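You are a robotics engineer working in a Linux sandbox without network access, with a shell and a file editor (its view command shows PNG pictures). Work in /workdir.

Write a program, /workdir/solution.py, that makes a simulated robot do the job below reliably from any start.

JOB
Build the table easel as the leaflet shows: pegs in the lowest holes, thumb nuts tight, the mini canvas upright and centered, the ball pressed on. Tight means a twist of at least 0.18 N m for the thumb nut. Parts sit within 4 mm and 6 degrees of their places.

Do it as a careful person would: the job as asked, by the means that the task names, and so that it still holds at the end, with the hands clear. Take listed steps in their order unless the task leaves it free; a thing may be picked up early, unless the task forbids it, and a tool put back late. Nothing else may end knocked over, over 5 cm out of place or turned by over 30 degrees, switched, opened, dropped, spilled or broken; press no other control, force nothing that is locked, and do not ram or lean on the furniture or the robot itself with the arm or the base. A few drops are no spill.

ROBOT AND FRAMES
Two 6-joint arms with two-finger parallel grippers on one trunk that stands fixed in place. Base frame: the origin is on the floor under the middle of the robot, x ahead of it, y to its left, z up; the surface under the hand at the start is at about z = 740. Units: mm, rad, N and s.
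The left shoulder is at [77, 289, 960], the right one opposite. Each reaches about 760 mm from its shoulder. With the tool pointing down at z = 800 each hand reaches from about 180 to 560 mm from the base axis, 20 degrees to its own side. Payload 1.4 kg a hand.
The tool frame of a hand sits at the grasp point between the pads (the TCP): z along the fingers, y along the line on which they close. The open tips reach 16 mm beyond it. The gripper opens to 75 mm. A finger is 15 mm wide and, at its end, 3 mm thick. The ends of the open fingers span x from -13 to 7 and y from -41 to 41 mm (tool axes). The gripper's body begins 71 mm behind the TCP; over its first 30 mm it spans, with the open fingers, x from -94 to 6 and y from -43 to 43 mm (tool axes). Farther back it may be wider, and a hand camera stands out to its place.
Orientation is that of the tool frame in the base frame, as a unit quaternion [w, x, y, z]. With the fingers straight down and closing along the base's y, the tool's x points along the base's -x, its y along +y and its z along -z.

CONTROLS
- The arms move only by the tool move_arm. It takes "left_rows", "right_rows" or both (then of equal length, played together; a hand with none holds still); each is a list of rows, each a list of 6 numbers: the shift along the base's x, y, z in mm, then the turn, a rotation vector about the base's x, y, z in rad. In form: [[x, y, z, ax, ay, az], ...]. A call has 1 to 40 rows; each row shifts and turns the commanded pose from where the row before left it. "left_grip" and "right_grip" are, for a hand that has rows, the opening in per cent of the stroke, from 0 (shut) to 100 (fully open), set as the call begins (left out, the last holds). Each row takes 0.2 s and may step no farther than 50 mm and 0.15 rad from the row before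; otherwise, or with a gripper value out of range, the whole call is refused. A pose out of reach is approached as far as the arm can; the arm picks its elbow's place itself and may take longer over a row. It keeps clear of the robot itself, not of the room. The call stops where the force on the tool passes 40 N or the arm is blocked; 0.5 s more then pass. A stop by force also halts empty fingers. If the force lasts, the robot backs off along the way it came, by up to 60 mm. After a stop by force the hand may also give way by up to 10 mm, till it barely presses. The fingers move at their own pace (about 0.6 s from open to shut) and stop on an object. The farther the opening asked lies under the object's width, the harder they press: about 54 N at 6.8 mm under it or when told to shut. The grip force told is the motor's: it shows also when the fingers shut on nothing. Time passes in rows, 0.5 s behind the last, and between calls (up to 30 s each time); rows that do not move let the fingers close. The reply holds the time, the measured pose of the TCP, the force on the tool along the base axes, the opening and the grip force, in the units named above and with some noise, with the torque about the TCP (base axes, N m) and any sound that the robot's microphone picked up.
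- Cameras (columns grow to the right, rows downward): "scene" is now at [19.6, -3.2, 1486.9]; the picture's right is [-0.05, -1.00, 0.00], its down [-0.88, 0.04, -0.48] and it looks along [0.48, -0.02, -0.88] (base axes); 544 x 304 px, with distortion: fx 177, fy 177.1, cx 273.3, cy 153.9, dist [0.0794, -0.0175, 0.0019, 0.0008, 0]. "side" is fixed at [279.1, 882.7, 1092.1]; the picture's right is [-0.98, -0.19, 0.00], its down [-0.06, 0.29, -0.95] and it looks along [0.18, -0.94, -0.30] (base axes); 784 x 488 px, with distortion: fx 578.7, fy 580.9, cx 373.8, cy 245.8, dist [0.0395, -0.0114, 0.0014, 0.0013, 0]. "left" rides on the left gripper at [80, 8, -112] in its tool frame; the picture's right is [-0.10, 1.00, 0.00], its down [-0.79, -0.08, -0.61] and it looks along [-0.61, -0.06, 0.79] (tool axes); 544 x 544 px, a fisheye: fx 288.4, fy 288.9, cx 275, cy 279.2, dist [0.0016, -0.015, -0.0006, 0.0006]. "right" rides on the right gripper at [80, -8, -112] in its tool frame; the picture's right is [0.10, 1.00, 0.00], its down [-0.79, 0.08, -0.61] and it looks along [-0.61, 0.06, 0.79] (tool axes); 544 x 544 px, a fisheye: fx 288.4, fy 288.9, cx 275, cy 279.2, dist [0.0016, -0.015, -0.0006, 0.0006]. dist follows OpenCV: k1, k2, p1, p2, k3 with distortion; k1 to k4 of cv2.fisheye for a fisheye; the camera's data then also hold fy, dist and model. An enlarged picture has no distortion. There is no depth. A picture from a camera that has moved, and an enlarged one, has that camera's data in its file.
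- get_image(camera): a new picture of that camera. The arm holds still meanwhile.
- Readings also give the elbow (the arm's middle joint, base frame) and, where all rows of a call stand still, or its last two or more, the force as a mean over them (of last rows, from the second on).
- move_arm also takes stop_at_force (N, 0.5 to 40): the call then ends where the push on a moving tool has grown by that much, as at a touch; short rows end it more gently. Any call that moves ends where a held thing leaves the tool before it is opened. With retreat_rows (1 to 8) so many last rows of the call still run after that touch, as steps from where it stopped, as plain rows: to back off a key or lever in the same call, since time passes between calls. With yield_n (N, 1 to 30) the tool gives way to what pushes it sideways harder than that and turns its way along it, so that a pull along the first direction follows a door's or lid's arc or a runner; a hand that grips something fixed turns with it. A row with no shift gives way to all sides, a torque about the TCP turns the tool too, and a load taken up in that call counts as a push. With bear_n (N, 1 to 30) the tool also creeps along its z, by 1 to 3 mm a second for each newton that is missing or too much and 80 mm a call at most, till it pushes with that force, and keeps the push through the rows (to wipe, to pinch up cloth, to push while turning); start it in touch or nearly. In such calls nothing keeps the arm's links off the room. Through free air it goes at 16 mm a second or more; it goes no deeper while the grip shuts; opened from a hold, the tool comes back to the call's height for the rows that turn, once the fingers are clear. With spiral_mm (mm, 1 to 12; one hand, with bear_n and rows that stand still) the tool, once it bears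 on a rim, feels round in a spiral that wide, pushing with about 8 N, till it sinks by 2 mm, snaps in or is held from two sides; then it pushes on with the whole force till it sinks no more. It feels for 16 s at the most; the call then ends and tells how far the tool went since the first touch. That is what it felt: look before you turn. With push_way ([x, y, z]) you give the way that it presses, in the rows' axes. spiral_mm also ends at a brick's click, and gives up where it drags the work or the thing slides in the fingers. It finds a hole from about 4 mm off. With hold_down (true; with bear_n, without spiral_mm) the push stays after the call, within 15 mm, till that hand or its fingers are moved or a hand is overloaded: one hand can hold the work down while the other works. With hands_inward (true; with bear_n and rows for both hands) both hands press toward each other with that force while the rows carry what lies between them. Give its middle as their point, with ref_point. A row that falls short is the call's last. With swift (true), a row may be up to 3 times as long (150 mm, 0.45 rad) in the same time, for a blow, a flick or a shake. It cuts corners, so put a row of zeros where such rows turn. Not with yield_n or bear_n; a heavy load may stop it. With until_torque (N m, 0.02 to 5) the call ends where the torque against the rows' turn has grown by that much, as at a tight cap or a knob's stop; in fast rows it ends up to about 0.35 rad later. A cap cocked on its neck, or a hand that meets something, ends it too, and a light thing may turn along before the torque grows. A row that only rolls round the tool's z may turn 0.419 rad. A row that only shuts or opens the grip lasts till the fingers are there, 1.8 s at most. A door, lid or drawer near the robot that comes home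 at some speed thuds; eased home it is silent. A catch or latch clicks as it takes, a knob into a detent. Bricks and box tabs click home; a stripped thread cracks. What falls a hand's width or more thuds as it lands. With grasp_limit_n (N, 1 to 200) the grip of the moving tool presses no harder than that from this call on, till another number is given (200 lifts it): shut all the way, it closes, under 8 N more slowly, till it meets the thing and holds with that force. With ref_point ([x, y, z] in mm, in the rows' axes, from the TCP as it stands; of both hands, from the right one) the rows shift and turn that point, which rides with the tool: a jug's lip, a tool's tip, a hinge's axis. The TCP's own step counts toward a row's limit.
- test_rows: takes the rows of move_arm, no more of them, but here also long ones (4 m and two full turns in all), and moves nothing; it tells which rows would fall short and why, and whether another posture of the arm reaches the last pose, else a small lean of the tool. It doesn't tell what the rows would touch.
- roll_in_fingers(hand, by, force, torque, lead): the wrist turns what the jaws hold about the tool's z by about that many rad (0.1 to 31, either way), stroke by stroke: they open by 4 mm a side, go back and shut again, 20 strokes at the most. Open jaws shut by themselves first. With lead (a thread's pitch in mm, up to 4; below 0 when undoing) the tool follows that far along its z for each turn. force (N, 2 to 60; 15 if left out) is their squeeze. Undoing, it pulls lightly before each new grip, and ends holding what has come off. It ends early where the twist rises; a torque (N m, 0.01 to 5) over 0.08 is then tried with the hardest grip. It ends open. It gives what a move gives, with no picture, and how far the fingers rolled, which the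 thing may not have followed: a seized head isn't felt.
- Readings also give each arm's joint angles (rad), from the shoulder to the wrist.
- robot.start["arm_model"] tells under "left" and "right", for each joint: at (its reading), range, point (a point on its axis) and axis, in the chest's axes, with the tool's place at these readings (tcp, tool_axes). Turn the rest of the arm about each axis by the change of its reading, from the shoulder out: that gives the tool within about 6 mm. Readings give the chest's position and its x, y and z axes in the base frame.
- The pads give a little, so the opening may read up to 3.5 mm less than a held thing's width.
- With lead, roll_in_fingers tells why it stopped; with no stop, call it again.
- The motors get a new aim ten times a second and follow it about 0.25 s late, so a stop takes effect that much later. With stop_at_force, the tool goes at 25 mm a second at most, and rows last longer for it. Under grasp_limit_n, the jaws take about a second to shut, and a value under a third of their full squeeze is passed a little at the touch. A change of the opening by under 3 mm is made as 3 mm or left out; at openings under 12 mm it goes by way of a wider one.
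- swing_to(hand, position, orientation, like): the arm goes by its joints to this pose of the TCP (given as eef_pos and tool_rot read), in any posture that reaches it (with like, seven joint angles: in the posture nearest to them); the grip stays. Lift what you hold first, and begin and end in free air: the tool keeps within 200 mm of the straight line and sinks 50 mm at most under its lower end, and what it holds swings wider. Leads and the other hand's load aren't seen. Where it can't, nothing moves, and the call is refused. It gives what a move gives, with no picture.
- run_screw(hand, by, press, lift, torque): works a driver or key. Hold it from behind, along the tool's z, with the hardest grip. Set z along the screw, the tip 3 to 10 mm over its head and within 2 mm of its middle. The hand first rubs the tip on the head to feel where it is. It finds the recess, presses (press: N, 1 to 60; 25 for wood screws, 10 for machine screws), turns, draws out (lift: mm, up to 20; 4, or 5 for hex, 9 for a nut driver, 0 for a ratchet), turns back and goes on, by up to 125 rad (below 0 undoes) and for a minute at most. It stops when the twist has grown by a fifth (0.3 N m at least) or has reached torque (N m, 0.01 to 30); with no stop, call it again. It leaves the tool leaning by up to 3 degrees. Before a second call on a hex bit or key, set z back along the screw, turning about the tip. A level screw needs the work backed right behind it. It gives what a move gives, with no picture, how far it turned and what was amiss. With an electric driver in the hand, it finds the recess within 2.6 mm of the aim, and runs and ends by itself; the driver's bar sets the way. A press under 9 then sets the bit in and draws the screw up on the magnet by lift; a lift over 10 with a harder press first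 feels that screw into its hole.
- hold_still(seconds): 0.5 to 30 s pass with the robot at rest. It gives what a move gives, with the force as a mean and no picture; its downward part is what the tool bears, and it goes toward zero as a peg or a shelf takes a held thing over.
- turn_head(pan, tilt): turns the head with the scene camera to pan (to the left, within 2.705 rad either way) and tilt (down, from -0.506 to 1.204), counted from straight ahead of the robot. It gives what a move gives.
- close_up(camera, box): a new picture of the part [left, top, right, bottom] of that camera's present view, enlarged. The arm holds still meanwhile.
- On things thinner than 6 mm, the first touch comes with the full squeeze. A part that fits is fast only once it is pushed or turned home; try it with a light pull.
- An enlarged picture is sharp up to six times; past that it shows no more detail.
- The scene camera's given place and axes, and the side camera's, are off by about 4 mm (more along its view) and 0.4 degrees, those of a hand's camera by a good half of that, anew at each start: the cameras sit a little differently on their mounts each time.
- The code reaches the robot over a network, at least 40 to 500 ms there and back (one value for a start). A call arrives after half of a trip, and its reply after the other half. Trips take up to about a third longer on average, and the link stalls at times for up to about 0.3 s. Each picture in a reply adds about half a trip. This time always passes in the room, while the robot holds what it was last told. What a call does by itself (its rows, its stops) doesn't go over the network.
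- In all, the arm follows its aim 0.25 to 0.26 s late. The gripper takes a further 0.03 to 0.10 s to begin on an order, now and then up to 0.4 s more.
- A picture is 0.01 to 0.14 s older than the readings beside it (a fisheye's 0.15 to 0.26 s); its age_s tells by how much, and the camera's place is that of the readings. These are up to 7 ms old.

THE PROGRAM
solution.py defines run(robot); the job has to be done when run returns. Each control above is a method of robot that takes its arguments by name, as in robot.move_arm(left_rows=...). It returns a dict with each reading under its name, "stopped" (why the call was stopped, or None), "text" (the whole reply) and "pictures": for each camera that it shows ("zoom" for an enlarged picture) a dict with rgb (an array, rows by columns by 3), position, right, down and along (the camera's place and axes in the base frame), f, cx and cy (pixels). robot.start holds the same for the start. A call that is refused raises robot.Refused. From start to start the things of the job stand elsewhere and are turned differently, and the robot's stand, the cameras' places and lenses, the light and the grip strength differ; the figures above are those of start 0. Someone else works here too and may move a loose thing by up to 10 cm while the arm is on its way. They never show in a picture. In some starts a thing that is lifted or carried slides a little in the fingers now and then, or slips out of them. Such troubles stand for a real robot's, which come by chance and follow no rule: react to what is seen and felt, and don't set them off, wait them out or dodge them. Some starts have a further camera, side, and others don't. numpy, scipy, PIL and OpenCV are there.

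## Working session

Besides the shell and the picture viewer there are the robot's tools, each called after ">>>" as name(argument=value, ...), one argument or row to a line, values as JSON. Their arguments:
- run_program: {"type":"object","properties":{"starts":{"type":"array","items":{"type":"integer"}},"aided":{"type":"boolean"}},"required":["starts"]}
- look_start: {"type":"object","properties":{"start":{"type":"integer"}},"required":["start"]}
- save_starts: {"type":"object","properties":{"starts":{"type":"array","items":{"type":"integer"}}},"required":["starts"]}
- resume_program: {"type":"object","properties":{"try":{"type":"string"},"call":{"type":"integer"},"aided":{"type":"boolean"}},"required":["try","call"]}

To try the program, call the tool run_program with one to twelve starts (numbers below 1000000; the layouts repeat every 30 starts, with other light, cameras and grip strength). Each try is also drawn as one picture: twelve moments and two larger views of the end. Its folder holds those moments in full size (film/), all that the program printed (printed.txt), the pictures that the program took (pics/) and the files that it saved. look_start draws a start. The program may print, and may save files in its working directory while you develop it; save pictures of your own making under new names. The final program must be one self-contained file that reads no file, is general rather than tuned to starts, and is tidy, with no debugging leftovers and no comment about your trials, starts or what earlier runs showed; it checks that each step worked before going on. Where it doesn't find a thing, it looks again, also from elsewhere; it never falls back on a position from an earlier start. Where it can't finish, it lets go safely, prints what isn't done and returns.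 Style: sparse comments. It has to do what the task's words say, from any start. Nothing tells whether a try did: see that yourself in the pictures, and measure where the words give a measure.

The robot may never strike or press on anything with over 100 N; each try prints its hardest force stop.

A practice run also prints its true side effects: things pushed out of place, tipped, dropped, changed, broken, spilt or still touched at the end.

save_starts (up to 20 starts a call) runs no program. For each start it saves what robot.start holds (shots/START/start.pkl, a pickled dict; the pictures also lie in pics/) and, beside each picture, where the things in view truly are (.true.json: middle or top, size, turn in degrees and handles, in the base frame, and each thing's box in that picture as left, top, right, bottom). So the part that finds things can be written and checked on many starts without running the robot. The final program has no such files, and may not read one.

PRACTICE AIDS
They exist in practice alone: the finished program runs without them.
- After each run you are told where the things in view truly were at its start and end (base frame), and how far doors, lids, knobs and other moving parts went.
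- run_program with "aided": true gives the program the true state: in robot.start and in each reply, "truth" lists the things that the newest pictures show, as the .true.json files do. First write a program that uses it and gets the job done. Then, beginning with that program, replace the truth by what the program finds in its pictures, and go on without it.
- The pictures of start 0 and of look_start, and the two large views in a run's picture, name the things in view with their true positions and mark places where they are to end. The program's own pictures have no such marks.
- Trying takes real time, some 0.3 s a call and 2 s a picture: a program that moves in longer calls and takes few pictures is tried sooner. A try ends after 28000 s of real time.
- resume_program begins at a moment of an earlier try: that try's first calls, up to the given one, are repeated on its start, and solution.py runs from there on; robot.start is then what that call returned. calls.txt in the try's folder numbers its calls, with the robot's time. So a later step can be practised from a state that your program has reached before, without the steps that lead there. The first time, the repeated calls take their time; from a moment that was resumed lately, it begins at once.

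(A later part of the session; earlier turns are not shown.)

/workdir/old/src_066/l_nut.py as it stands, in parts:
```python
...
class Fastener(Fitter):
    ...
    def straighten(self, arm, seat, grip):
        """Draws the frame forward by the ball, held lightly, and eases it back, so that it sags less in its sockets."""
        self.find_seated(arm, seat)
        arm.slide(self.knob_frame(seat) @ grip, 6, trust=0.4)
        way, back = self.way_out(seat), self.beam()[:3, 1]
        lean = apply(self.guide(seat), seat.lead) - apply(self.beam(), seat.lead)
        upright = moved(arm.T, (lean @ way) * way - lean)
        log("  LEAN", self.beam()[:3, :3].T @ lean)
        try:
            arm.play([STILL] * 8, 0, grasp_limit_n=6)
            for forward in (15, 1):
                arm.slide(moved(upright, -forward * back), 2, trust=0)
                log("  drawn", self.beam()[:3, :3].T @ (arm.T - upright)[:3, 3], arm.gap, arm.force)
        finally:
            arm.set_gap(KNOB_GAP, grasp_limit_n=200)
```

```bash
cd /workdir; sed -i 's/for forward in (15, 1):/for forward in (15, 3):/' src/l_nut.py; grep -n -e ^SITE -e ^CLOCK -e "#" runs/066_start118/log.txt | cut -c1-200 | head -30; sed -n 318,384p runs/066_start118/log.txt | grep -v "^confirm" | cut -c1-260
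```

```text
2:CLOCK -4 ready 2 1
122:CLOCK -3 bearings 116 18
138:CLOCK -2 parts 127 20
139:SITE [415.  75. 740.] 90.0 38.76414467062681
164:CLOCK -1 down 249 45
203:CLOCK 0 upright 300 49 [0,0,0]
231:CLOCK 1 upright 347 55 [0,2,0] [-1,2,0]
278:CLOCK 2 peg 436 72 [-1,2,0] [-1,2,0] [-1,0,0]
318:CLOCK 3 peg 513 85 [0,2,0] [-1,2,0] [-1,0,0] [-1,-1,0]
342:   # 334 move_arm stopped in row 8 (right hand): the force on the tool changed by as much as was asked; the commanded pose now lies on the row's line, as far along as the tool got
349:   # 344 move_arm heard: thud, thud
387:   # 383 move_arm stopped in row 2 (right hand): the force on the tool changed by as much as was asked; the commanded pose now lies on the row's line, as far along as the tool got
460:   # 451 move_arm stopped in row 3 (right hand): the force on the tool changed by as much as was asked; the commanded pose now lies on the row's line, as far along as the tool got
496:   # 490 move_arm stopped in row 1 (right hand): the force on the tool changed by as much as was asked; the commanded pose now lies on the row's line, as far along as the tool got
542:   # 528 move_arm stopped in row 1 (right hand): the force on the tool changed by as much as was asked; the commanded pose now lies on the row's line, as far along as the tool got
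589:   # 568 move_arm stopped in row 2 (right hand): the force on the tool changed by as much as was asked; the commanded pose now lies on the row's line, as far along as the tool got
669:   # 642 move_arm stopped in row 8 (right hand): the force on the tool changed by as much as was asked; the commanded pose now lies on the row's line, as far along as the tool got
674:   # 645 move_arm stopped in row 5 (right hand): the force on the tool passed its limit at 45 N (the readings are from after the stop); the commanded pose is now the measured one
732:CLOCK 4 ledge 1059 163 [0,-1,0] [1,1,0] [1,-2,0] [1,-8,-1] [1,0,-1]
816:CLOCK 5 rail 1243 185 [0,0,0] [0,1,0] [0,-1,0] [1,-13,-2] [0,1,-2] [0,1,1]
883:   # 938 move_arm stopped in row 11 (right hand): the torque grew by the amount asked; the commanded pose is now the measured one
889:   # 943 move_arm stopped in row 6 (right hand): the torque grew by the amount asked; the commanded pose is now the measured one
894:   # 946 move_arm stopped in row 11 (right hand): the torque grew by the amount asked; the commanded pose is now the measured one
901:CLOCK 6 nut 1448 196 [0,0,0] [0,1,0] [-1,-1,0] [0,-18,-6] [0,0,-3] [0,2,1] [0,1,0]
CLOCK 3 peg 513 85 [0,2,0] [-1,2,0] [-1,0,0] [-1,-1,0]
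DIRECT ledge right 3.41 [[-0.87, 0.0, 0.5, -4.0], [0.0, 1.0, 0.0, 0.0], [-0.5, 0.0, -0.87, 18.93]]
look ledge 0.95 [1.46 0.73 1.44] [1.85 0.07 0.   0.   0.   0.03] [ 0.43  0.06  0.46 -0.05  0.14  0.02]
look ledge 0.93 [1.43] [0.07 0.14 0.   0.   0.   0.04] [-0.02 -0.05 -0.09 -0.01  0.05  0.01]
at grip [-1.01 -0.96  1.07 -0.02  0.25  0.17] None [-2.54 -0.19  1.56]
shut 55.4 56 [-1.61 -0.21  2.27]
hold ledge 0.88 [ 0.1   0.07 -1.75 -0.73 -0.13 -0.25] 55.4
line up [1.25]
hold ledge 0.83 [ 0.08  0.18 -0.16 -0.63  0.01 -0.2 ] 55.4
eye 733 5 2.04 299 [ 0.9  -0.34 -0.29] [-0.03  0.84 -0.55]
   watch ledge 0.81 [('ledge', 0.86), ('base', 0.91), ('upright', 0.87), ('upright', 0.89), ('peg', 0.75), ('peg', 0.0)] [array([-0.35,  0.21,  0.58, -0.01,  0.03,  0.22]), array([ 0.24, -0.71, -0.09, -0.14, -0.01, -0.2 ])]
     shown 28
 sight [  0.13   3.24 147.14   0.99   0.59  -0.35] at 99.4 [ 0.07 -0.19 -0.73]
SAVED 4h321 call 321
   watch ledge 0.81 [('ledge', 0.87), ('base', 0.95), ('upright', 0.87), ('upright', 0.82), ('peg', 0.75), ('peg', 0.0)] [array([-0.49, -0.28, -0.12, -0.11,  0.1 ,  0.02]), array([ 0.01, -1.06, -0.48, -0.29,  0.27, -0.17])]
     shown 29
 sight [ -0.91  -0.44 104.21   0.74  -0.3    0.13] at 99.4 [ 0.1  0.1 -0.6]
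   watch ledge 0.84 [('ledge', 0.87), ('base', 0.95), ('upright', 0.94), ('upright', 0.81), ('peg', 0.77), ('peg', 0.0)] [array([-0.35, -0.14, -0.86, -0.31, -0.16,  0.05]), array([-0.3 , -0.47, -0.19, -0.2 ,  0.14, -0.01])]
     shown 30
 sight [-0.81 -2.24 99.74  0.29  0.32  0.53] at 99.4 [-3.2 -2.9  1.4]
STIR
   watch ledge 0.88 [('ledge', 0.9), ('base', 0.93), ('upright', 0.92), ('upright', 0.82), ('peg', 0.73), ('peg', 0.0)] [array([ 0.27, -0.33,  0.28, -0.08, -0.06,  0.13]), array([ 0.06, -0.06, -0.32, -0.14,  0.03, -0.06])]
     shown 31
 sight [-0.13 -1.77 97.36 -0.72  2.07  0.79] at 99.4 [1.66 1.32 4.48]
   # 334 move_arm stopped in row 8 (right hand): the force on the tool changed by as much as was asked; the commanded pose now lies on the row's line, as far along as the tool got
   watch ledge 0.15 [('ledge', 0.19), ('base', 0.94), ('upright', 0.68), ('upright', 0.84), ('peg', 0.72), ('peg', 0.48)] [array([ 0.09, -0.11,  0.04, -0.05,  0.03,  0.04]), array([-0.13, -0.55, -0.13, -0.38,  0.17, -0.15])]
     shown 32
   watch ledge 0.17 [('ledge', 0.24), ('base', 0.94), ('upright', 0.7), ('upright', 0.9), ('peg', 0.72), ('peg', 0.42)] [array([ 0.02, -0.03,  0.01, -0.09,  0.04,  0.05]), array([-0.07, -0.36, -0.16, -0.37,  0.18, -0.15])]
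     shown 33
TROUBLE the ledge can't be made out at the easel 
SAVED t338 call 338
   # 344 move_arm heard: thud, thud
hold ledge 0.15 [-0.61  0.24 -0.77 -0.62  0.98 -1.04] 55.4
hold ledge 0.57 [-1.25  0.09  1.2   0.53 11.07 -0.12] 55.4
hold ledge 0.86 [-0.39  0.1   0.99  0.55 11.08 -0.11] 55.4
put None [-2.19  0.11  0.97] [ 0.47  0.97  2.29 -0.95 -0.3  -0.31]
stand 0.9423583526900047
DIRECT ledge right 7.06 [[-0.71, 0.0, 0.71, -95.66], [0.0, 1.0, 0.0, 0.0], [-0.71, 0.0, -0.71, 17.66]]
STAGED False ('right', np.float64(7.06), array([ 479.31, -276.17,  740.  ]))
look ledge 0.93 [1.42 0.79 1.4 ] [-0.53  1.64  0.    0.    0.    0.4 ] [ 0.68 -0.01  0.65 -0.05  0.05  0.06]
look ledge 0.9 [1.37] [ 0.16 -0.17  0.    0.    0.   -0.03] [-0.27  0.04 -0.41  0.03  0.02 -0.04]
at grip [ 0.34  0.41  1.41 -0.31 -0.47  0.14] None [-1.79  0.07  1.88]
shut 55.4 56 [0.12 0.22 0.64]
hold ledge 0.89 [-0.73 -0.01 -1.02  0.51  0.33 -0.31] 55.4
line up [0.61]
hold ledge 0.92 [-0.15  0.06 -0.09  0.4   0.05 -0.36] 55.4
eye 642 60 2.63 218 [ 0.52 -0.47 -0.71] [ 0.5   0.84 -0.22]
   watch ledge 0.93 [('ledge', 0.93), ('base', 0.54), ('upright', 0.25), ('upright', 0.42), ('peg', 0.39), ('peg', 0.33)] [array([-1.05, -0.03,  0.8 ,  0.16, -0.09,  0.09]), array([ 1.4 , -0.94, -0.67, -0.43, -0.19, -0.19])]
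     shown 34
 sight [  5.16   0.35 148.37  -1.06  -0.59  -0.47] at 99.4 [-5.1  -2.47  0.41]
SAVED 4h369 call 369
   watch ledge 0.18 [('ledge', 0.16), ('base', 0.51), ('upright', 0.37), ('upright', 0.34), ('peg', 0.29), ('peg', 0.38)] [array([-1.16, -0.98,  0.08, -0.17, -0.39,  0.24]), array([ 1.16, -0.17, -1.4 , -0.14,  0.15,  0.08])]
     shown 35
   watch ledge 0.15 [('ledge', 0.23), ('base', 0.56), ('upright', 0.38), ('upright', 0.33), ('peg', 0.3), ('peg', 0.39)] [array([ 0.22, -0.67, -0.04, -0.33,  0.02, -0.11]), array([-0.03,  0.44, -0.53, -0.27, -0.12,  0.42])]
     shown 36
TROUBLE the ledge can't be made out at the easel 
SAVED t376 call 376
hold ledge 0.37 [ 2.29  0.2  -2.71  0.68 -5.99  1.11] 55.6
```

View /workdir/runs/066_start118/film.png

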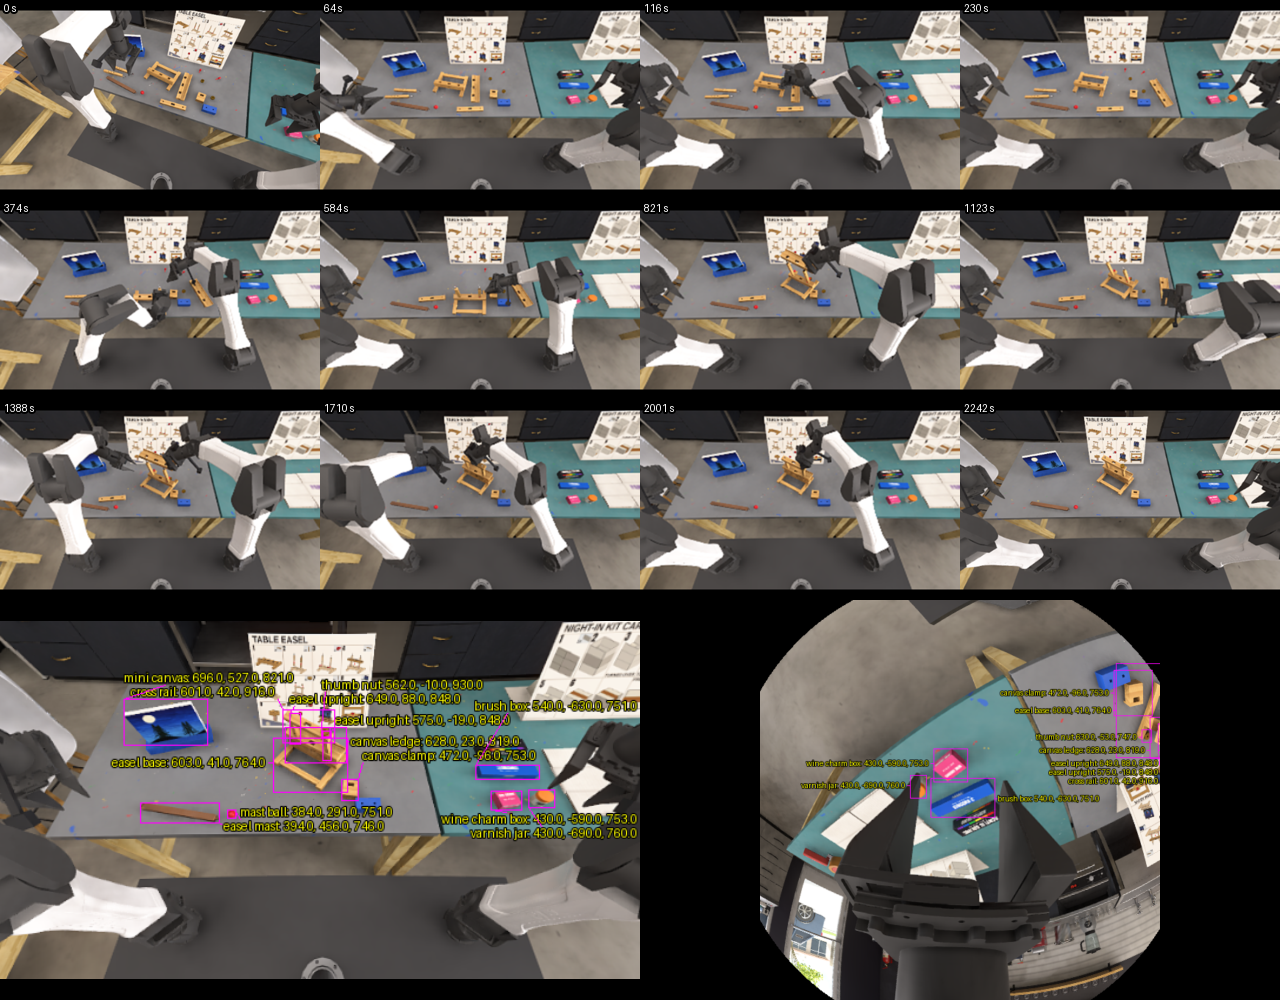

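```bash
cd /workdir; ls; wc -l src/*.py; df -h . | tail -1
```

```text
__pycache__
armx.pkl
build.sh
calls.py
dev_head.py
dl.sh
drop.sh
e1.py
e2.py
e3.py
e4.py
err.pkl
exp1.py
exp2.py
exp3.py
exp4.py
exp5.py
fake.py
final.py
geo.json
geo.py
geo_new.json
head.txt
lastlog.sh
lib.py
meas.py
off.py
old
part.sh
pic.py
pics
prune.sh
runs
seg.sh
shots
solution.py
src
start0
study.py
study2.py
sub.py
summ.sh
t_ball.py
t_can2.py
t_canvas.py
t_col.py
t_col2.py
t_col3.py
t_det.py
t_drag.py
t_err0.py
t_err1.py
t_err2.py
t_err3.py
t_far.py
t_fing.py
t_fl.py
t_geo.py
t_grip.py
t_grip2.py
t_hold.py
t_kin.py
t_lag.py
t_mem.py
t_mos.py
t_pick.py
t_pitch.py
t_q.py
t_rail.py
t_reach.py
t_replay.py
t_site.py
t_small.py
t_surv.py
t_tmp.py
t_tumble.py
t_view.py
tile.py
tmp
x1.py
x10.py
x11.py
x12.py
x13.py
x14.py
x15.py
x16.py
x17.py
x18.py
x19.py
x2.py
x20.py
x3.py
x4.py
x5.py
x6.py
x7.py
x8.py
x9.py
xall.py
xprep.py
xr.py
   103 src/a_geom.py
    61 src/b_kin.py
    70 src/c_cam.py
   116 src/d_shape.py
    83 src/e_parts.py
   241 src/f_fit.py
   194 src/g_arm.py
   139 src/h_plan.py
   117 src/i_grips.py
   172 src/i_plot.py
   131 src/j_bench.py
   268 src/j_survey.py
   373 src/k_handle.py
   384 src/l_mate.py
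   112 src/l_nut.py
   156 src/m_site.py
   243 src/n_build.py
  2963 total
/dev/vda        252G   33G   49G  41% /
```

```bash
cd /workdir; cat src/l_mate.py
```

```text
# ---------------------------------------------------------------- putting parts together

RIVALS = (0, 3, 6, 9, 12)
SMALL = ("peg", "nut", "clamp", "ball")


class Fitter(Handler):
    def __init__(self, robot):
        super().__init__(robot)
        self.seated, self.fastened, self.steady = {}, set(), set()
        self.eye = self.site = self.at_seat = None

    def beam(self):
        return self.base().world() @ BEAM

    def guide(self, seat):
        """The beam's frame as the parts that carry this seat hand it on."""
        def via(kind, side=0):
            host = next(s for s in self.seated if s.kind == kind and s.side == side)
            return self.seated[host].world() @ inv(host.poses[0])

        beam = self.beam()
        if seat.kind == "peg":
            return via("upright", seat.side)
        if seat.kind == "nut":
            T = via("upright", seat.side)
            to_hole = apply(inv(T) @ via("rail"), seat.lead) - seat.lead
            return T @ shift(*to_hole - np.clip(to_hole, -0.6, 0.6) * (1, 1, 0))
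        if seat.kind in ("ledge", "rail"):
            z = seat.lead[2] + seat.mouths[0]
            a, b = (apply(via("upright", i), (x, 0, z)) for i, x in enumerate((-SOCKET_X, SOCKET_X)))
            up, splay = unit((a + b) / 2 - beam[:3, 3]), norm(b - a) / 2 - SOCKET_X
            return frame((a + b) / 2 - z * up, up, np.cross(up, b - a)) @ shift(np.sign(seat.lead[0]) * splay)
        if seat.kind == "mast":
            return frame(beam[:3, 3], apply(via("rail"), (0, 0, 135)) - beam[:3, 3], beam[:3, 1])
        if seat.kind == "canvas":
            return beam @ shift(*(apply(inv(beam) @ via("ledge"), seat.lead) - seat.lead) * (0.5, 1, 1))
        return beam if seat.kind == "upright" else via("mast")

    def way_out(self, seat):
        return self.guide(seat)[:3, :3] @ seat.out

    def tool_at(self, arm, seat, P, height, aside=np.zeros(3)):
        return self.guide(seat) @ moved(P, seat.out * height + aside) @ inv(arm.held.local())

    def offset(self, thing, seat, P):
        """How far the part's leading point is from its seat, and the part's turn, in the beam's axes."""
        now = inv(self.guide(seat)) @ thing.world() @ inv(P)
        return np.r_[apply(now, seat.lead) - seat.lead, rotvec(now[:3, :3])]

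    def height(self, seat):
        return self.offset(self.seated[seat], seat, seat.poses[0])[:3] @ seat.out

    def settle(self, seat, height=None, reach=0):
        """Hangs a seated part on the base with the play of its joint; a given height is only a guess."""
        thing, base, P = self.seated[seat], self.base(), seat.poses[0]
        play, seen = np.array(seat.play, float), inv(base.world()) @ thing.world()
        if height is not None:
            play[2] = 3
        if seat.kind == "canvas":
            P, play[0] = moved(P, self.offset(thing, seat, P)[0] * EX), max(play[0], reach / 3)
        thing.put(inv(base.world()) @ self.guide(seat) @ moved(P, seat.out * (height or 0)), base)
        thing.loosen(play, apply(inv(P), seat.lead)).start_at(seen)
        thing.x[2] *= height is None

    def find_vantage(self, eye, space, spot, line_of_sight, groups, screens, limbs, span):
        """Brings a hand's camera to where it sees each group of parts around a spot, across a line of sight."""
        q = self.viewpoints(eye, spot, 4000, 190, 330, 0.5)
        if not len(q):
            return False
        C = eye.links(q)[2] @ eye.lens.T
        rays = spot - C[:, :3, 3]
        far = norm(rays, axis=1)
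        merit = norm(np.cross(rays, line_of_sight), axis=1) / far - far / 600 - 0.05 * np.abs(q - eye.q).max(1)
        order = np.argsort(-merit)[:400]
        order = order[space.gaps(q[order]) > 28][:60]
        marks = [np.vstack([apply(T, CLOUDS[kind]) for kind, T in group]) for group in groups]
        marks = [m[np.argsort(np.maximum(norm(m - spot, axis=1), 2 * span * self.rng.uniform(size=len(m))))[:50]]
                 for m in marks]
        for i in order:
            own_fingers = Node(C[i] @ inv(eye.lens.T), shape=eye.fingers.shape)
            shares = [seen_share(C[i], m, screens + [own_fingers], limbs) for m in marks]
            merit[i] += 4 * min(0.4, *shares) + sum(shares) / 2
        for i in sorted(order, key=lambda i: -merit[i])[:4]:
            corners = self.space(eye).route(q[i], 22, 150)
            if corners:
                eye.follow(corners)
                log("eye", len(q), len(order), round(merit[i], 2), round(far[i]), rays[i] / far[i], line_of_sight)
                return True
        return False

    def easel(self):
        return [self.base(), *self.seated.values()]

    def post_eye(self, arm, seat, P, height):
        """Lets the other hand's camera watch the joint from aside."""
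        eye, thing = self.other(arm), arm.held
        spot = apply(self.guide(seat), seat.lead + seat.out * height)
        tools = np.array([self.tool_at(arm, seat, P, h) for h in np.linspace(0, seat.travel + 20, 4)])
        at_work = self.tool_at(arm, seat, P, height + 4)
        stand_ins = [Node(T @ thing.local(), shape=thing.shape) for T in (*tools, at_work)]
        others = [t for t in self.things if t is not thing]
        space = Space(eye, arm, others + stand_ins + self.fixtures, eye.gap, other_q=arm.joints(tools)[0])
        groups = [[(thing.kind, stand_ins[-1].T)], [(t.kind, t.world()) for t in self.easel()]]
        screens = others + stand_ins[-1:] + [Node(at_work, shape=s) for s in (arm.fingers.shape, HAND_BODY)]
        limbs = limb_balls(arm, *arm.links(arm.joints(at_work[None])[0])[:2])[0]
        line_of_sight = unit(spot - (at_work @ arm.lens.T)[:3, 3])
        found = self.find_vantage(eye, space, spot, line_of_sight, groups, screens, limbs, seat.span)
        self.eye = eye if found else None

    def dismiss_eye(self):
        if self.eye:
            self.park(self.eye)
        self.eye = None

    def watch(self, arm, seat, thing, height, reach, rivals=(), support=0.45):
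        """Measures the part against the easel with the hands' cameras; rivals are other heights that it may be at."""
        def refit(guess):
            self.settle(seat, guess)
            return self.fit(views, targets, 3, 2)

        spot, arms = apply(self.guide(seat), seat.lead + seat.out * height), [a for a in (arm, self.eye) if a]
        wanted = np.r_[spot + max(62, seat.span + 5) * OCTAHEDRON, middle(thing) + max(20, seat.span) * OCTAHEDRON]
        details = [spot + x * self.beam()[:3, 0] + 45 * OCTAHEDRON for x in seat.details]
        views, base = [a.snap(points) for a in arms for points in (wanted, *details)], self.base()
        before = [(t, t.local()) for t in (thing, *self.easel())]
        base.put(base.local(), play=lying_play(base.local(), reach / 3, reach / 6))
        for s, t in self.seated.items():
            if s in self.steady:
                t.loosen()
            else:
                self.settle(s, *((self.height(s), reach) if t is thing else ()))
        if thing is arm.held:
            self.hold(arm, thing.local(), reach / 6, reach / 2 if seat.kind == "canvas" and self.eye else 0)
        targets = list(dict.fromkeys([thing, *self.easel()]))
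        fit = self.fit(views, targets, reach)
        if rivals:
            guesses = [self.height(seat)] + [h for h in rivals if abs(h - self.height(seat)) > 2]
            likeness = [refit(h).likeness(thing) + 0.04 * (h == guesses[0]) for h in guesses]
            log("   rivals", np.array(guesses), np.array(likeness))
            fit = refit(guesses[np.argmax(likeness)])
        good = fit.quality(thing) > 0.4 and max(fit.quality(t) for t in targets if t is not thing) > 0.5
        good = good and fit.support(thing) > support
        log("   watch", seat.kind, round(fit.support(thing), 2), [(t.kind, round(float(fit.quality(t)), 2)) for t in targets], [a.tool.play @ a.tool.x / MM_DEG for a in arms])
        show(fit, views)
        if good:
            for t in targets:
                if t.x.size:
                    fit.keep(t)
            for a in arms:
                a.learn(fit, False)
            return fit.quality(thing)
        for node in fit.nodes:
            node.x[:] = 0
        for t, T in before:
            t.put(T, t.parent)
        return 0.0

    def sight(self, arm, seat, P, height, reach=5.0, aside=0):
        """How far the held part is beside its way in, and how far out from its seat."""
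        if not holds(arm):
            raise Trouble(f"the {seat.kind} has slipped")
        watch = partial(self.watch, arm, seat, arm.held, height)
        if not (watch(reach) or watch(3 * reach, support=0)):
            raise Trouble(f"the {seat.kind} can't be made out at the easel")
        d = self.offset(arm.held, seat, P)
        log(" sight", d / MM_DEG, "at", height, arm.force)
        out = d[:3] @ seat.out
        swing = SOCKET_X * abs(d[5]) if seat.kind == "ledge" else 0
        return norm(d[:3] - out * seat.out - aside) + swing, out

    def stir(self, arm, seat, P, height, aside, radius):
        """Circles the hand while it presses the part toward that height."""
        u, v = np.eye(3)[seat.out == 0]
        spiral = [math.sin(a / 4) * (math.cos(a) * u + math.sin(a) * v) for a in np.linspace(0, 4 * math.pi, 23)]
        arm.trace([self.tool_at(arm, seat, P, height, aside + radius * p) for p in spiral], trust=0)

    def stages(self, arm, seat, P):
        """The leading points that go in one after the other; the rail comes tilted and meets one stud at a time."""
        def tilted(x, angle):
            end = copy.copy(seat)
            end.lead, end.side, end.details = seat.lead + x * EX, int(x > 0), (0,)
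            return end, shift(*end.lead) @ turn(EY, angle) @ shift(*-end.lead) @ P

        if seat.kind != "rail":
            return [(seat, P)]
        ways = [[tilted(x, k * 5 * DEG) for x in (k * SOCKET_X, -k * SOCKET_X)] for k in (-1, 1)]
        return max(ways, key=lambda way: arm.joints(self.tool_at(arm, *way[0], seat.travel))[1])

    def size_up(self, arm, seat, P):
        """Holds the rail aside, so that the camera above it sees the studs; they stay so till they are touched."""
        runs = np.array([[self.tool_at(arm, seat, P, seat.travel + 17, y * s * EY) for s in (0, 0.5, 1)]
                         for y in (-55, 55)])
        q, room = arm.joints(runs)
        clear = np.minimum(200 * room, self.space(arm).gaps(q.reshape(-1, 6)).reshape(room.shape))[:, 1:].min(1)
        log("SIZE UP", clear)
        if clear.max() > 6:
            arm.slide(runs[clear.argmax(), 2])
            self.sight(arm, seat, P, seat.mouths[0])
            self.steady = set(self.seated)
            arm.slide(runs[0, 0])

    def enter(self, arm, seat, P, mouth, aside):
        """Lines the leading point up just before a mouth, moves on, and tells whether it went in."""
        arm.slide(self.tool_at(arm, seat, P, mouth + 4.5, aside), 5, 1, trust=0.6, stop_at_force=22)
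        for height in (3, 2.2, 1.5):
            beside = self.sight(arm, seat, P, mouth, 5, aside)[0]
            if beside < seat.capture * (1.2 - height / 5):
                break
            if beside > seat.capture + 2.5 and height < 3:
                return False
            arm.slide(self.tool_at(arm, seat, P, mouth + height, aside), 5, 1, trust=0.6)
        self.steady.discard(SEATS[seat.side])
        arm.slide(self.tool_at(arm, seat, P, mouth - 4, aside), 3, 1, trust=0.5, pushing=self.way_out(seat))
        if self.sight(arm, seat, P, mouth, 7)[1] < mouth - 2:
            return True
        log("STIR")
        self.stir(arm, seat, P, mouth - 5, aside, seat.capture + 1.5)
        return self.sight(arm, seat, P, mouth, 7)[1] < mouth - 2

    def thread(self, arm, seat, P, mouth):
        """Gets the held part's leading end into a mouth; the run-up takes the slack out of the joints."""
        stages = self.stages(arm, seat, P)
        for attempt in range(5):
            aside = rot(seat.out * 2.1 * attempt) @ EX * 0.9 * seat.capture * (attempt > 1)
            if seat.kind == "canvas":
                aside = (0, 2, -2, 4, -4)[attempt] * EY
            if seat.kind == "rail":
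                self.size_up(arm, seat, P)
            for height in (12, 8):
                arm.slide(self.tool_at(arm, *stages[0], mouth + height, aside), 5, 1, trust=0.6, stop_at_force=22)
                if arm.stopped and self.sight(arm, *stages[0], mouth, 7)[1] > mouth + height + 10:
                    raise Trouble(f"the {seat.kind} sticks on its way")
            entered = all(self.enter(arm, *stage, mouth, aside) for stage in stages)
            self.steady.clear()
            if entered:
                return
            log("MISS")
            if self.offset(arm.held, seat, P)[:3] @ seat.out > mouth + 12:
                break
            arm.slide(self.tool_at(arm, *stages[0], mouth + 17), 5, 0, trust=0)
        raise Trouble(f"the {seat.kind} doesn't go in")

    def send_home(self, arm, seat, P):
        """Pushes the part in by short steps that keep the hand on its line, and stirs it where it jams."""
        way, d = self.way_out(seat), self.offset(arm.held, seat, P)[:3]
        out = d @ seat.out
        aside = (d - out * seat.out) * (seat.play[0] < 0.5)
        for height in np.linspace(out, -2.5 if seat.kind == "peg" else -1.5, int(np.clip(out / 5, 0, 5)) + 2)[1:]:
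            arm.slide(self.tool_at(arm, seat, P, height, aside), 4, 1, trust=0.6, pushing=way, stop_at_force=22)
            if arm.stopped:
                break
        for beyond in (3, 5, 7):
            if self.sight(arm, seat, P, seat.tell, 7)[1] > HIGHEST[seat.kind] - 0.4:
                log("JAM")
                self.stir(arm, seat, P, -beyond, aside, beyond / 2 + 0.5)
            elif seat.kind == "canvas" and abs(self.offset(arm.held, seat, P)[0]) > 0.9:
                arm.slide(self.tool_at(arm, seat, P, 0), 3, trust=0.6, pushing=way)
            else:
                return

    def find_seated(self, arm, seat, rivals=()):
        thing = self.seated[seat]
        watch = partial(self.watch, arm, seat, thing, seat.tell, rivals=rivals)
        if not (watch(6) or watch(16, support=0)):
            thing.doubted = True
            raise Trouble(f"the {thing.kind} isn't to be seen in its place")
        log(" seated", self.offset(thing, seat, seat.poses[0]) / MM_DEG)

    def inspect(self, seat):
        """Looks at a seated part from aside, with whichever hand gets a good view."""
        thing, spot = self.seated[seat], apply(self.guide(seat), seat.lead + seat.tell * seat.out)
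        groups = [[(thing.kind, thing.world())], [(t.kind, t.world()) for t in self.easel() if t is not thing]]
        measure = self.beam()[:3, 0] if seat.kind == "canvas" else self.way_out(seat)
        for arm in sorted(self.arms, key=lambda a: norm(a.T[:3, 3] - spot)):
            self.park(self.other(arm))
            if self.find_vantage(arm, self.space(arm), spot, measure, groups, self.things, np.zeros((0, 3)), seat.span):
                watch = partial(self.watch, arm, seat, thing, seat.tell, rivals=RIVALS)
                if max(watch(12) or seat.kind == "canvas" and watch(36), watch(5)) > 0.6:
                    log(" inspected", seat.kind, self.offset(thing, seat, seat.poses[0]) / MM_DEG)
                    return True
        return False

    def release(self, arm, seat, P):
        thing = arm.held
        self.let_go(arm, self.base(), -2 * self.way_out(seat) * (seat.kind == "peg"))
        thing.put(thing.local() @ inv(P) @ seat.poses[0], self.base())
        self.seated[seat] = thing

    def grip_table(self, seat, thing, rough):
        """The part's grips, and for each arm what they cost at the seat, with the pose to seat it in."""
        coming, shut, width, dislike = grips_for(thing, rough)
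        first, which = distinct(np.c_[shut.reshape(-1, 16), width])
        for arm in self.arms:
            cost, goals = self.seat_costs(arm, seat, thing, shut[first], width[first], self.beam())
            yield arm, coming, shut, width, cost[which] + dislike, goals[which]

    def racked(self, thing):
        return thing.kind == "canvas" and norm(thing.world()[:3, 3] - self.of_kind("holder")[0].world()[:3, 3]) < 30

    def direct_plan(self, seat, thing):
        plans = []
        for arm, coming, shut, width, cost, goals in self.grip_table(seat, thing, self.racked(thing)):
            cost = self.pick_costs(arm, thing, coming, opening(coming, shut, width), cost)
            i = cost.argmin()
            plans.append(Plan(cost[i], arm, coming[i], shut[i], width[i], goals[i]))
        return min(plans, key=lambda p: p.cost)

    def staged_plan(self, seat, thing, rest=None, short=np.eye(4)):
        """Moves the part to a spot from which it can be seated, as it lies or to just short of another rest."""
        spots, crowding = self.spots(thing, rest)
        onward = np.full(len(spots), NEVER)
        lying = thing if rest is None else new_thing(thing.kind, rest)
        for arm, coming, _, width, cost, _ in self.grip_table(seat, lying, False):
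            g = np.argsort(cost)[:30]
            total = cost[g] + self.reach_cost(arm, self.approach(spots[:, None] @ coming[g]))
            s = np.argsort(total.min(1))[:120]
            best = g[total[s].argmin(1)]
            bodies = [t for t in self.things if t is not thing] + self.fixtures
            room = self.room_cost(arm, self.approach(spots[s] @ coming[best]), np.minimum(75, width[best] + 15), bodies)
            onward[s] = np.minimum(onward[s], total[s].min(1) + room)
        good = np.argsort(onward + crowding)[:60]
        return self.transfer_plan(thing, spots[good] @ short, (onward + crowding)[good])

    def tumble_plans(self, seat, thing):
        """Plans that lay a fallen part on another side; the hand can't turn quite so far, so it tips the last bit."""
        T = thing.world()
        for axis in np.unique([y for _, y, _, _ in GRIPS[thing.kind] if abs(T[2, :3] @ y) < 0.14], axis=0):
            for k in (-1, 1):
                rest, landing = (on_table(thing.kind, T @ turn(axis, k * a * DEG)) for a in (90, 77.5))
                if apply(rest, thing.shape.centre)[2] < TABLE + 32:
                    yield self.staged_plan(seat, thing, rest, inv(rest) @ landing)

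    def loose(self, kind):
        return [t for t in self.of_kind(kind) if t.parent is None]

    def fetch(self, seat):
        """Takes a part for the seat in a grip that can seat it, laying it elsewhere first if need be."""
        for moves in range(4):
            loose = self.loose(seat.kind)
            if not loose:
                raise Trouble(f"the {seat.kind} can't be found")
            for thing in loose:
                if thing.fallen and thing.kind in SMALL:
                    self.examine(thing)
            plan, thing = min(((self.direct_plan(seat, t), t) for t in loose), key=lambda p: p[0].cost)
            log("DIRECT", seat.kind, plan.arm.hand, round(plan.cost, 2), plan.shut[:3].round(2).tolist())
            if plan.cost > 4 + 3 * moves and not self.racked(thing):
                staged = [(p, t) for t in loose for p in [self.staged_plan(seat, t)] if p]
                tumbling = not staged and plan.cost >= NEVER and seat.kind in SMALL
                if tumbling:
                    staged = [(p, t) for t in loose if upset(t) for p in self.tumble_plans(seat, t) if p]
                first, part = min(staged, key=lambda p: p[0].cost, default=(None, None))
                log("STAGED", tumbling, first and (first.arm.hand, round(first.cost, 2), first.goal[:3, 3]))
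                if first and first.cost + 2 + 3 * moves < plan.cost:
                    self.pick(part, first)
                    self.put_down(first.arm, first.goal)
                    if tumbling:
                        self.mistrust(part)
                    continue
            if plan.cost < NEVER:
                self.pick(thing, plan)
                return plan.arm
            if self.racked(thing):
                break
            if not self.bring_near():
                self.clear_away(thing)
        raise Trouble(f"no grip gets the {seat.kind} to its place")


def upset(thing):
    return abs(thing.world()[2, 2] - resting(thing.kind)[0][2, 2]) > 0.2


def seen_share(C, points, bodies, limbs):
    """The share of the points that a camera at C has in plain view."""
    own = apply(inv(C), points)
    depth = norm(own, axis=1)
    rays, balls = own / depth[:, None], apply(inv(C), limbs)
    along = np.clip(rays @ balls.T, 0, depth[:, None])
    hidden = (norm(rays[:, None] * along[..., None] - balls, axis=-1) < LIMB_RADII[:len(limbs)]).any(1)
    return ((first_hit(bodies, C, rays)[0] > depth - 2) & ~hidden & (rays[:, 2] > 0.65)).mean()
```

```bash
cd /workdir; cat src/n_build.py
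```

```text
# ---------------------------------------------------------------- the job

# How far a nut or the ball may stand out before it is made fast.
HIGHEST_LOOSE = dict(nut=8.5, ball=4.5)
# How far any part may stand out in the end.
ALLOWED = 3.2


class Builder(Planner):
    def get_ready(self):
        for arm in self.arms:
            self.aim_camera(arm)
            arm.follow([PARKED])

    def get_bearings(self):
        for arm in self.arms:
            arm.forget()
            self.park(arm)
        self.first_survey()
        self.base().loosen()
        for arm in self.arms:
            self.calibrate(arm)
        self.align_head()

    def line_up(self, arm, seat):
        """Brings the held part before its seat and returns the pose to seat it in."""
        thing = arm.held
        for _ in range(3):
            cost, P = self.seat_costs(arm, seat, thing, inv(thing.local())[None], np.array([arm.gap]),
                                      self.guide(seat), -2.5)
            log("line up", cost)
            if cost[0] >= NEVER:
                raise Trouble(f"the {thing.kind} is held badly")
            before = thing.local()
            self.go(arm, arm.joints(self.tool_at(arm, seat, P[0], seat.travel + 18))[0])
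            self.check_hold(arm)
            slid = gap_between(before, thing.local())
            if norm(slid[:3]) + 100 * norm(slid[3:]) < 8:
                break
        return P[0]

    def lead_in(self, arm, seat, P, mouths):
        self.at_seat = seat, P
        for mouth in mouths:
            self.thread(arm, seat, P, mouth)
        if seat.kind in HIGHEST_LOOSE:
            arm.slide(self.tool_at(arm, seat, P, 3 if seat.kind == "nut" else 0), 3, trust=0)
        else:
            self.send_home(arm, seat, P)
        self.release(arm, seat, P)
        self.withdraw(arm)
        self.at_seat = None
        self.find_seated(arm, seat, RIVALS)
        self.dismiss_eye()

    def insert(self, seat):
        arm = next((a for a in self.arms if a.held), None) or self.fetch(seat)
        P = self.line_up(arm, seat)
        self.post_eye(arm, seat, P, seat.mouths[0])
        self.sight(arm, seat, P, seat.mouths[0], 14 if seat.kind == "canvas" else 8)
        save(f"{SEATS.index(seat)}h{self.robot.calls}", self, P=P)
        self.lead_in(arm, seat, P, seat.mouths)

    def reseat(self, seat, afresh):
        """Takes hold of a part that doesn't sit as it should and works it home, if need be from the start."""
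        thing, P = self.seated[seat], seat.poses[0]
        plan = self.direct_plan(seat, thing)
        arm = plan.arm
        log("RESEAT", seat.kind, arm.hand, plan.cost, afresh)
        if plan.cost >= NEVER:
            raise Trouble(f"the {seat.kind} can't be taken hold of again")
        self.park(self.other(arm))
        self.go(arm, arm.joints(self.approach(thing.world() @ plan.shut)[2])[0], plan.gap)
        for step in (1, 0):
            self.find_seated(arm, seat)
            arm.slide(self.approach(thing.world() @ plan.shut)[step], 6, trust=0.4)
        self.close_on(thing, plan)
        del self.seated[seat]
        self.at_seat = seat, P
        self.post_eye(arm, seat, P, 10)
        out = self.sight(arm, seat, P, seat.tell, 8)[1]
        mouths = [m for m in seat.mouths if m < out + 2 or afresh and m == seat.mouths[-1]]
        self.lead_in(arm, seat, P, [] if self.covered(seat) else mouths)

    def covered(self, seat):
        return any(s in self.seated and s.kind != seat.kind for s in SEATS[SEATS.index(seat):])

    def astray(self, seat):
        d = self.offset(self.seated[seat], seat, seat.poses[0])
        if seat.kind == "canvas":
            return abs(d[0]) > 2 or abs(d[1]) > 4 or norm(d[3:]) > 5 * DEG
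        return norm(np.cross(d[:3], seat.out)) > 5 or norm(np.cross(d[3:], seat.out)) > 7 * DEG

    def sits_well(self, seat):
        loose = seat.kind in HIGHEST_LOOSE and seat not in self.fastened
        return self.height(seat) < (HIGHEST_LOOSE if loose else HIGHEST)[seat.kind] and not self.astray(seat)

    def adopt(self, seat):
        """Looks whether a part that is lost or in doubt is in its place."""
        if seat not in self.seated:
            thing = new_thing(seat.kind, self.guide(seat) @ seat.poses[0])
            self.seated[seat] = thing.put(inv(self.base().world()) @ thing.T, self.base())
            self.things.append(thing)
        self.seated[seat].doubted = False
        if not self.inspect(seat):
            self.mistrust(self.seated[seat])
            self.things.remove(self.seated.pop(seat))
            self.survey()

    def install(self, seat):
        lost = seat not in self.seated and not self.loose(seat.kind) and not any(a.held for a in self.arms)
        if lost or seat in self.seated and self.seated[seat].doubted:
            self.adopt(seat)
        if seat not in self.seated:
            if seat.kind == "canvas":
                self.clear(self.lane())
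            self.insert(seat)
        self.put_right(seat)
        if seat.kind in HIGHEST_LOOSE and seat not in self.fastened:
            (self.tighten if seat.kind == "nut" else self.press)(seat)

    def put_right(self, seat):
        """Works a part home; one that stands out by less than allowed is left so if it can't be helped."""
        for attempt in range(4):
            if seat.kind == "canvas" or not self.sits_well(seat):
                self.inspect(seat)
            if self.sits_well(seat):
                return
            if self.height(seat) < ALLOWED and not self.astray(seat):
                if attempt or seat in self.fastened or self.direct_plan(seat, self.seated[seat]).cost >= NEVER:
                    return
            if seat in self.fastened:
                self.fastened.remove(seat)
            elif attempt < 3:
                self.reseat(seat, attempt > 0 or seat.kind != "canvas" and self.astray(seat))
        raise Trouble(f"the {seat.kind} doesn't sit in its place")

    def check(self, seat):
        if seat in self.seated and not self.inspect(seat):
            raise Trouble(f"the {seat.kind} can't be made out in its place")
        self.install(seat)

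    def lay_down(self, arm):
        thing = arm.held
        rest = min(resting(thing.kind), key=lambda T: -T[2, :3] @ thing.taken_from[2, :3])
        spots, cost = self.spots(thing, rest if thing.kind == "canvas" else thing.taken_from)
        runs = self.approach(spots @ inv(thing.local()))
        cost = cost + self.reach_cost(arm, runs)
        best = np.argsort(cost)[:60]
        bodies = [t for t in self.things if t is not thing] + self.fixtures
        cost = cost[best] + self.room_cost(arm, runs[best], np.full(len(best), min(75, arm.gap + 13)), bodies)
        self.put_down(arm, spots[best[cost.argmin()]])
        self.mistrust(thing)

    def back_out(self, arm, seat, P):
        """Draws the held part off the easel; leaves it there if it bears other parts or doesn't come."""
        way, out = self.way_out(seat), self.offset(arm.held, seat, P)[:3] @ seat.out
        if not self.covered(seat):
            arm.slide(moved(arm.T, way * max(0, seat.travel + 10 - out)), 5, stop_at_force=18)
        if self.covered(seat) or self.offset(arm.held, seat, P)[:3] @ seat.out < seat.mouths[0] - 3:
            self.release(arm, seat, P)
            self.seated[seat].doubted = True

    def free_hands(self, keep=()):
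        """Draws the hands back from the work and lays down what they hold, save the kinds to keep."""
        for arm in sorted(self.arms, key=lambda a: a.held is None):
            if arm.held and arm.gap < 2:
                self.mistrust(arm.held)
                self.things.remove(arm.held)
                arm.held = None
            if arm.held is None and arm.gap < KNOB_GAP - 2:
                arm.set_gap(KNOB_GAP)
            if arm.held and self.at_seat:
                self.back_out(arm, *self.at_seat)
            self.withdraw(arm)
        self.eye = self.at_seat = None
        self.steady.clear()
        for arm in self.arms:
            if arm.held and arm.held.kind not in keep:
                self.park(self.other(arm))
                self.lay_down(arm)

    def persist(self, step, attempts):
        for attempt in range(attempts):
            try:
                if attempt and self.aligned:
                    self.free_hands(["canvas"] * (attempt % 3 > 0))
                    self.survey()
                return step()
            except (Trouble, ValueError, self.robot.Refused) as trouble:
                log("TROUBLE", trouble, "" if isinstance(trouble, Trouble) else traceback.format_exc())
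                save(f"t{self.robot.calls}", self)
                if attempt == attempts - 1:
                    raise

    def work(self, steps):
        """Takes the steps in turn, each with its number of attempts, and returns the names of those left undone."""
        for i, (name, step, attempts) in enumerate(steps):
            try:
                self.persist(step, attempts)
            except Exception as trouble:
                print(f"Stopped while {name}: {trouble}.")
                self.stand_back()
                return [name for name, _, _ in steps[i:]]
        return []

    def building(self):
        return ([("getting ready", self.get_ready, 1), ("taking bearings", self.get_bearings, 6),
                 ("finding the parts", self.survey, 2), ("setting the base down", self.make_site, 12)]
                + [(f"fitting the {s.kind}", partial(self.install, s), 12) for s in SEATS])

    def tidying(self):
        return [("putting the canvas holder back", self.restore_holder, 4)]

    def checking(self):
        return [(f"checking the {s.kind}", partial(self.check, s), 3) for s in SEATS[-3:]]

    def stand_back(self):
        for step in (self.free_hands, *(partial(self.drop_gently, arm) for arm in self.arms),
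                     *(partial(self.park, arm) for arm in self.arms)):
            try:
                step()
            except Exception as trouble:
                print(f"While standing back: {trouble}")

    def drop_gently(self, arm):
        """Lowers what is still held till it rests on something, and lets go."""
        if arm.held:
            arm.slide(moved(arm.T, (TABLE - apply(arm.held.world(), arm.held.shape.verts)[:, 2].min()) * EZ), 5,
                      stop_at_force=8)
            self.let_go(arm)
            self.withdraw(arm)


def run(robot):
    builder = Builder(robot)
    unbuilt = builder.work(builder.building())
    untidy = builder.work(builder.tidying())
    undone = (unbuilt or builder.work(builder.checking())) + untidy
    builder.stand_back()
    print(f"Not done: {', '.join(undone)}." if undone else "The easel is built.")
```

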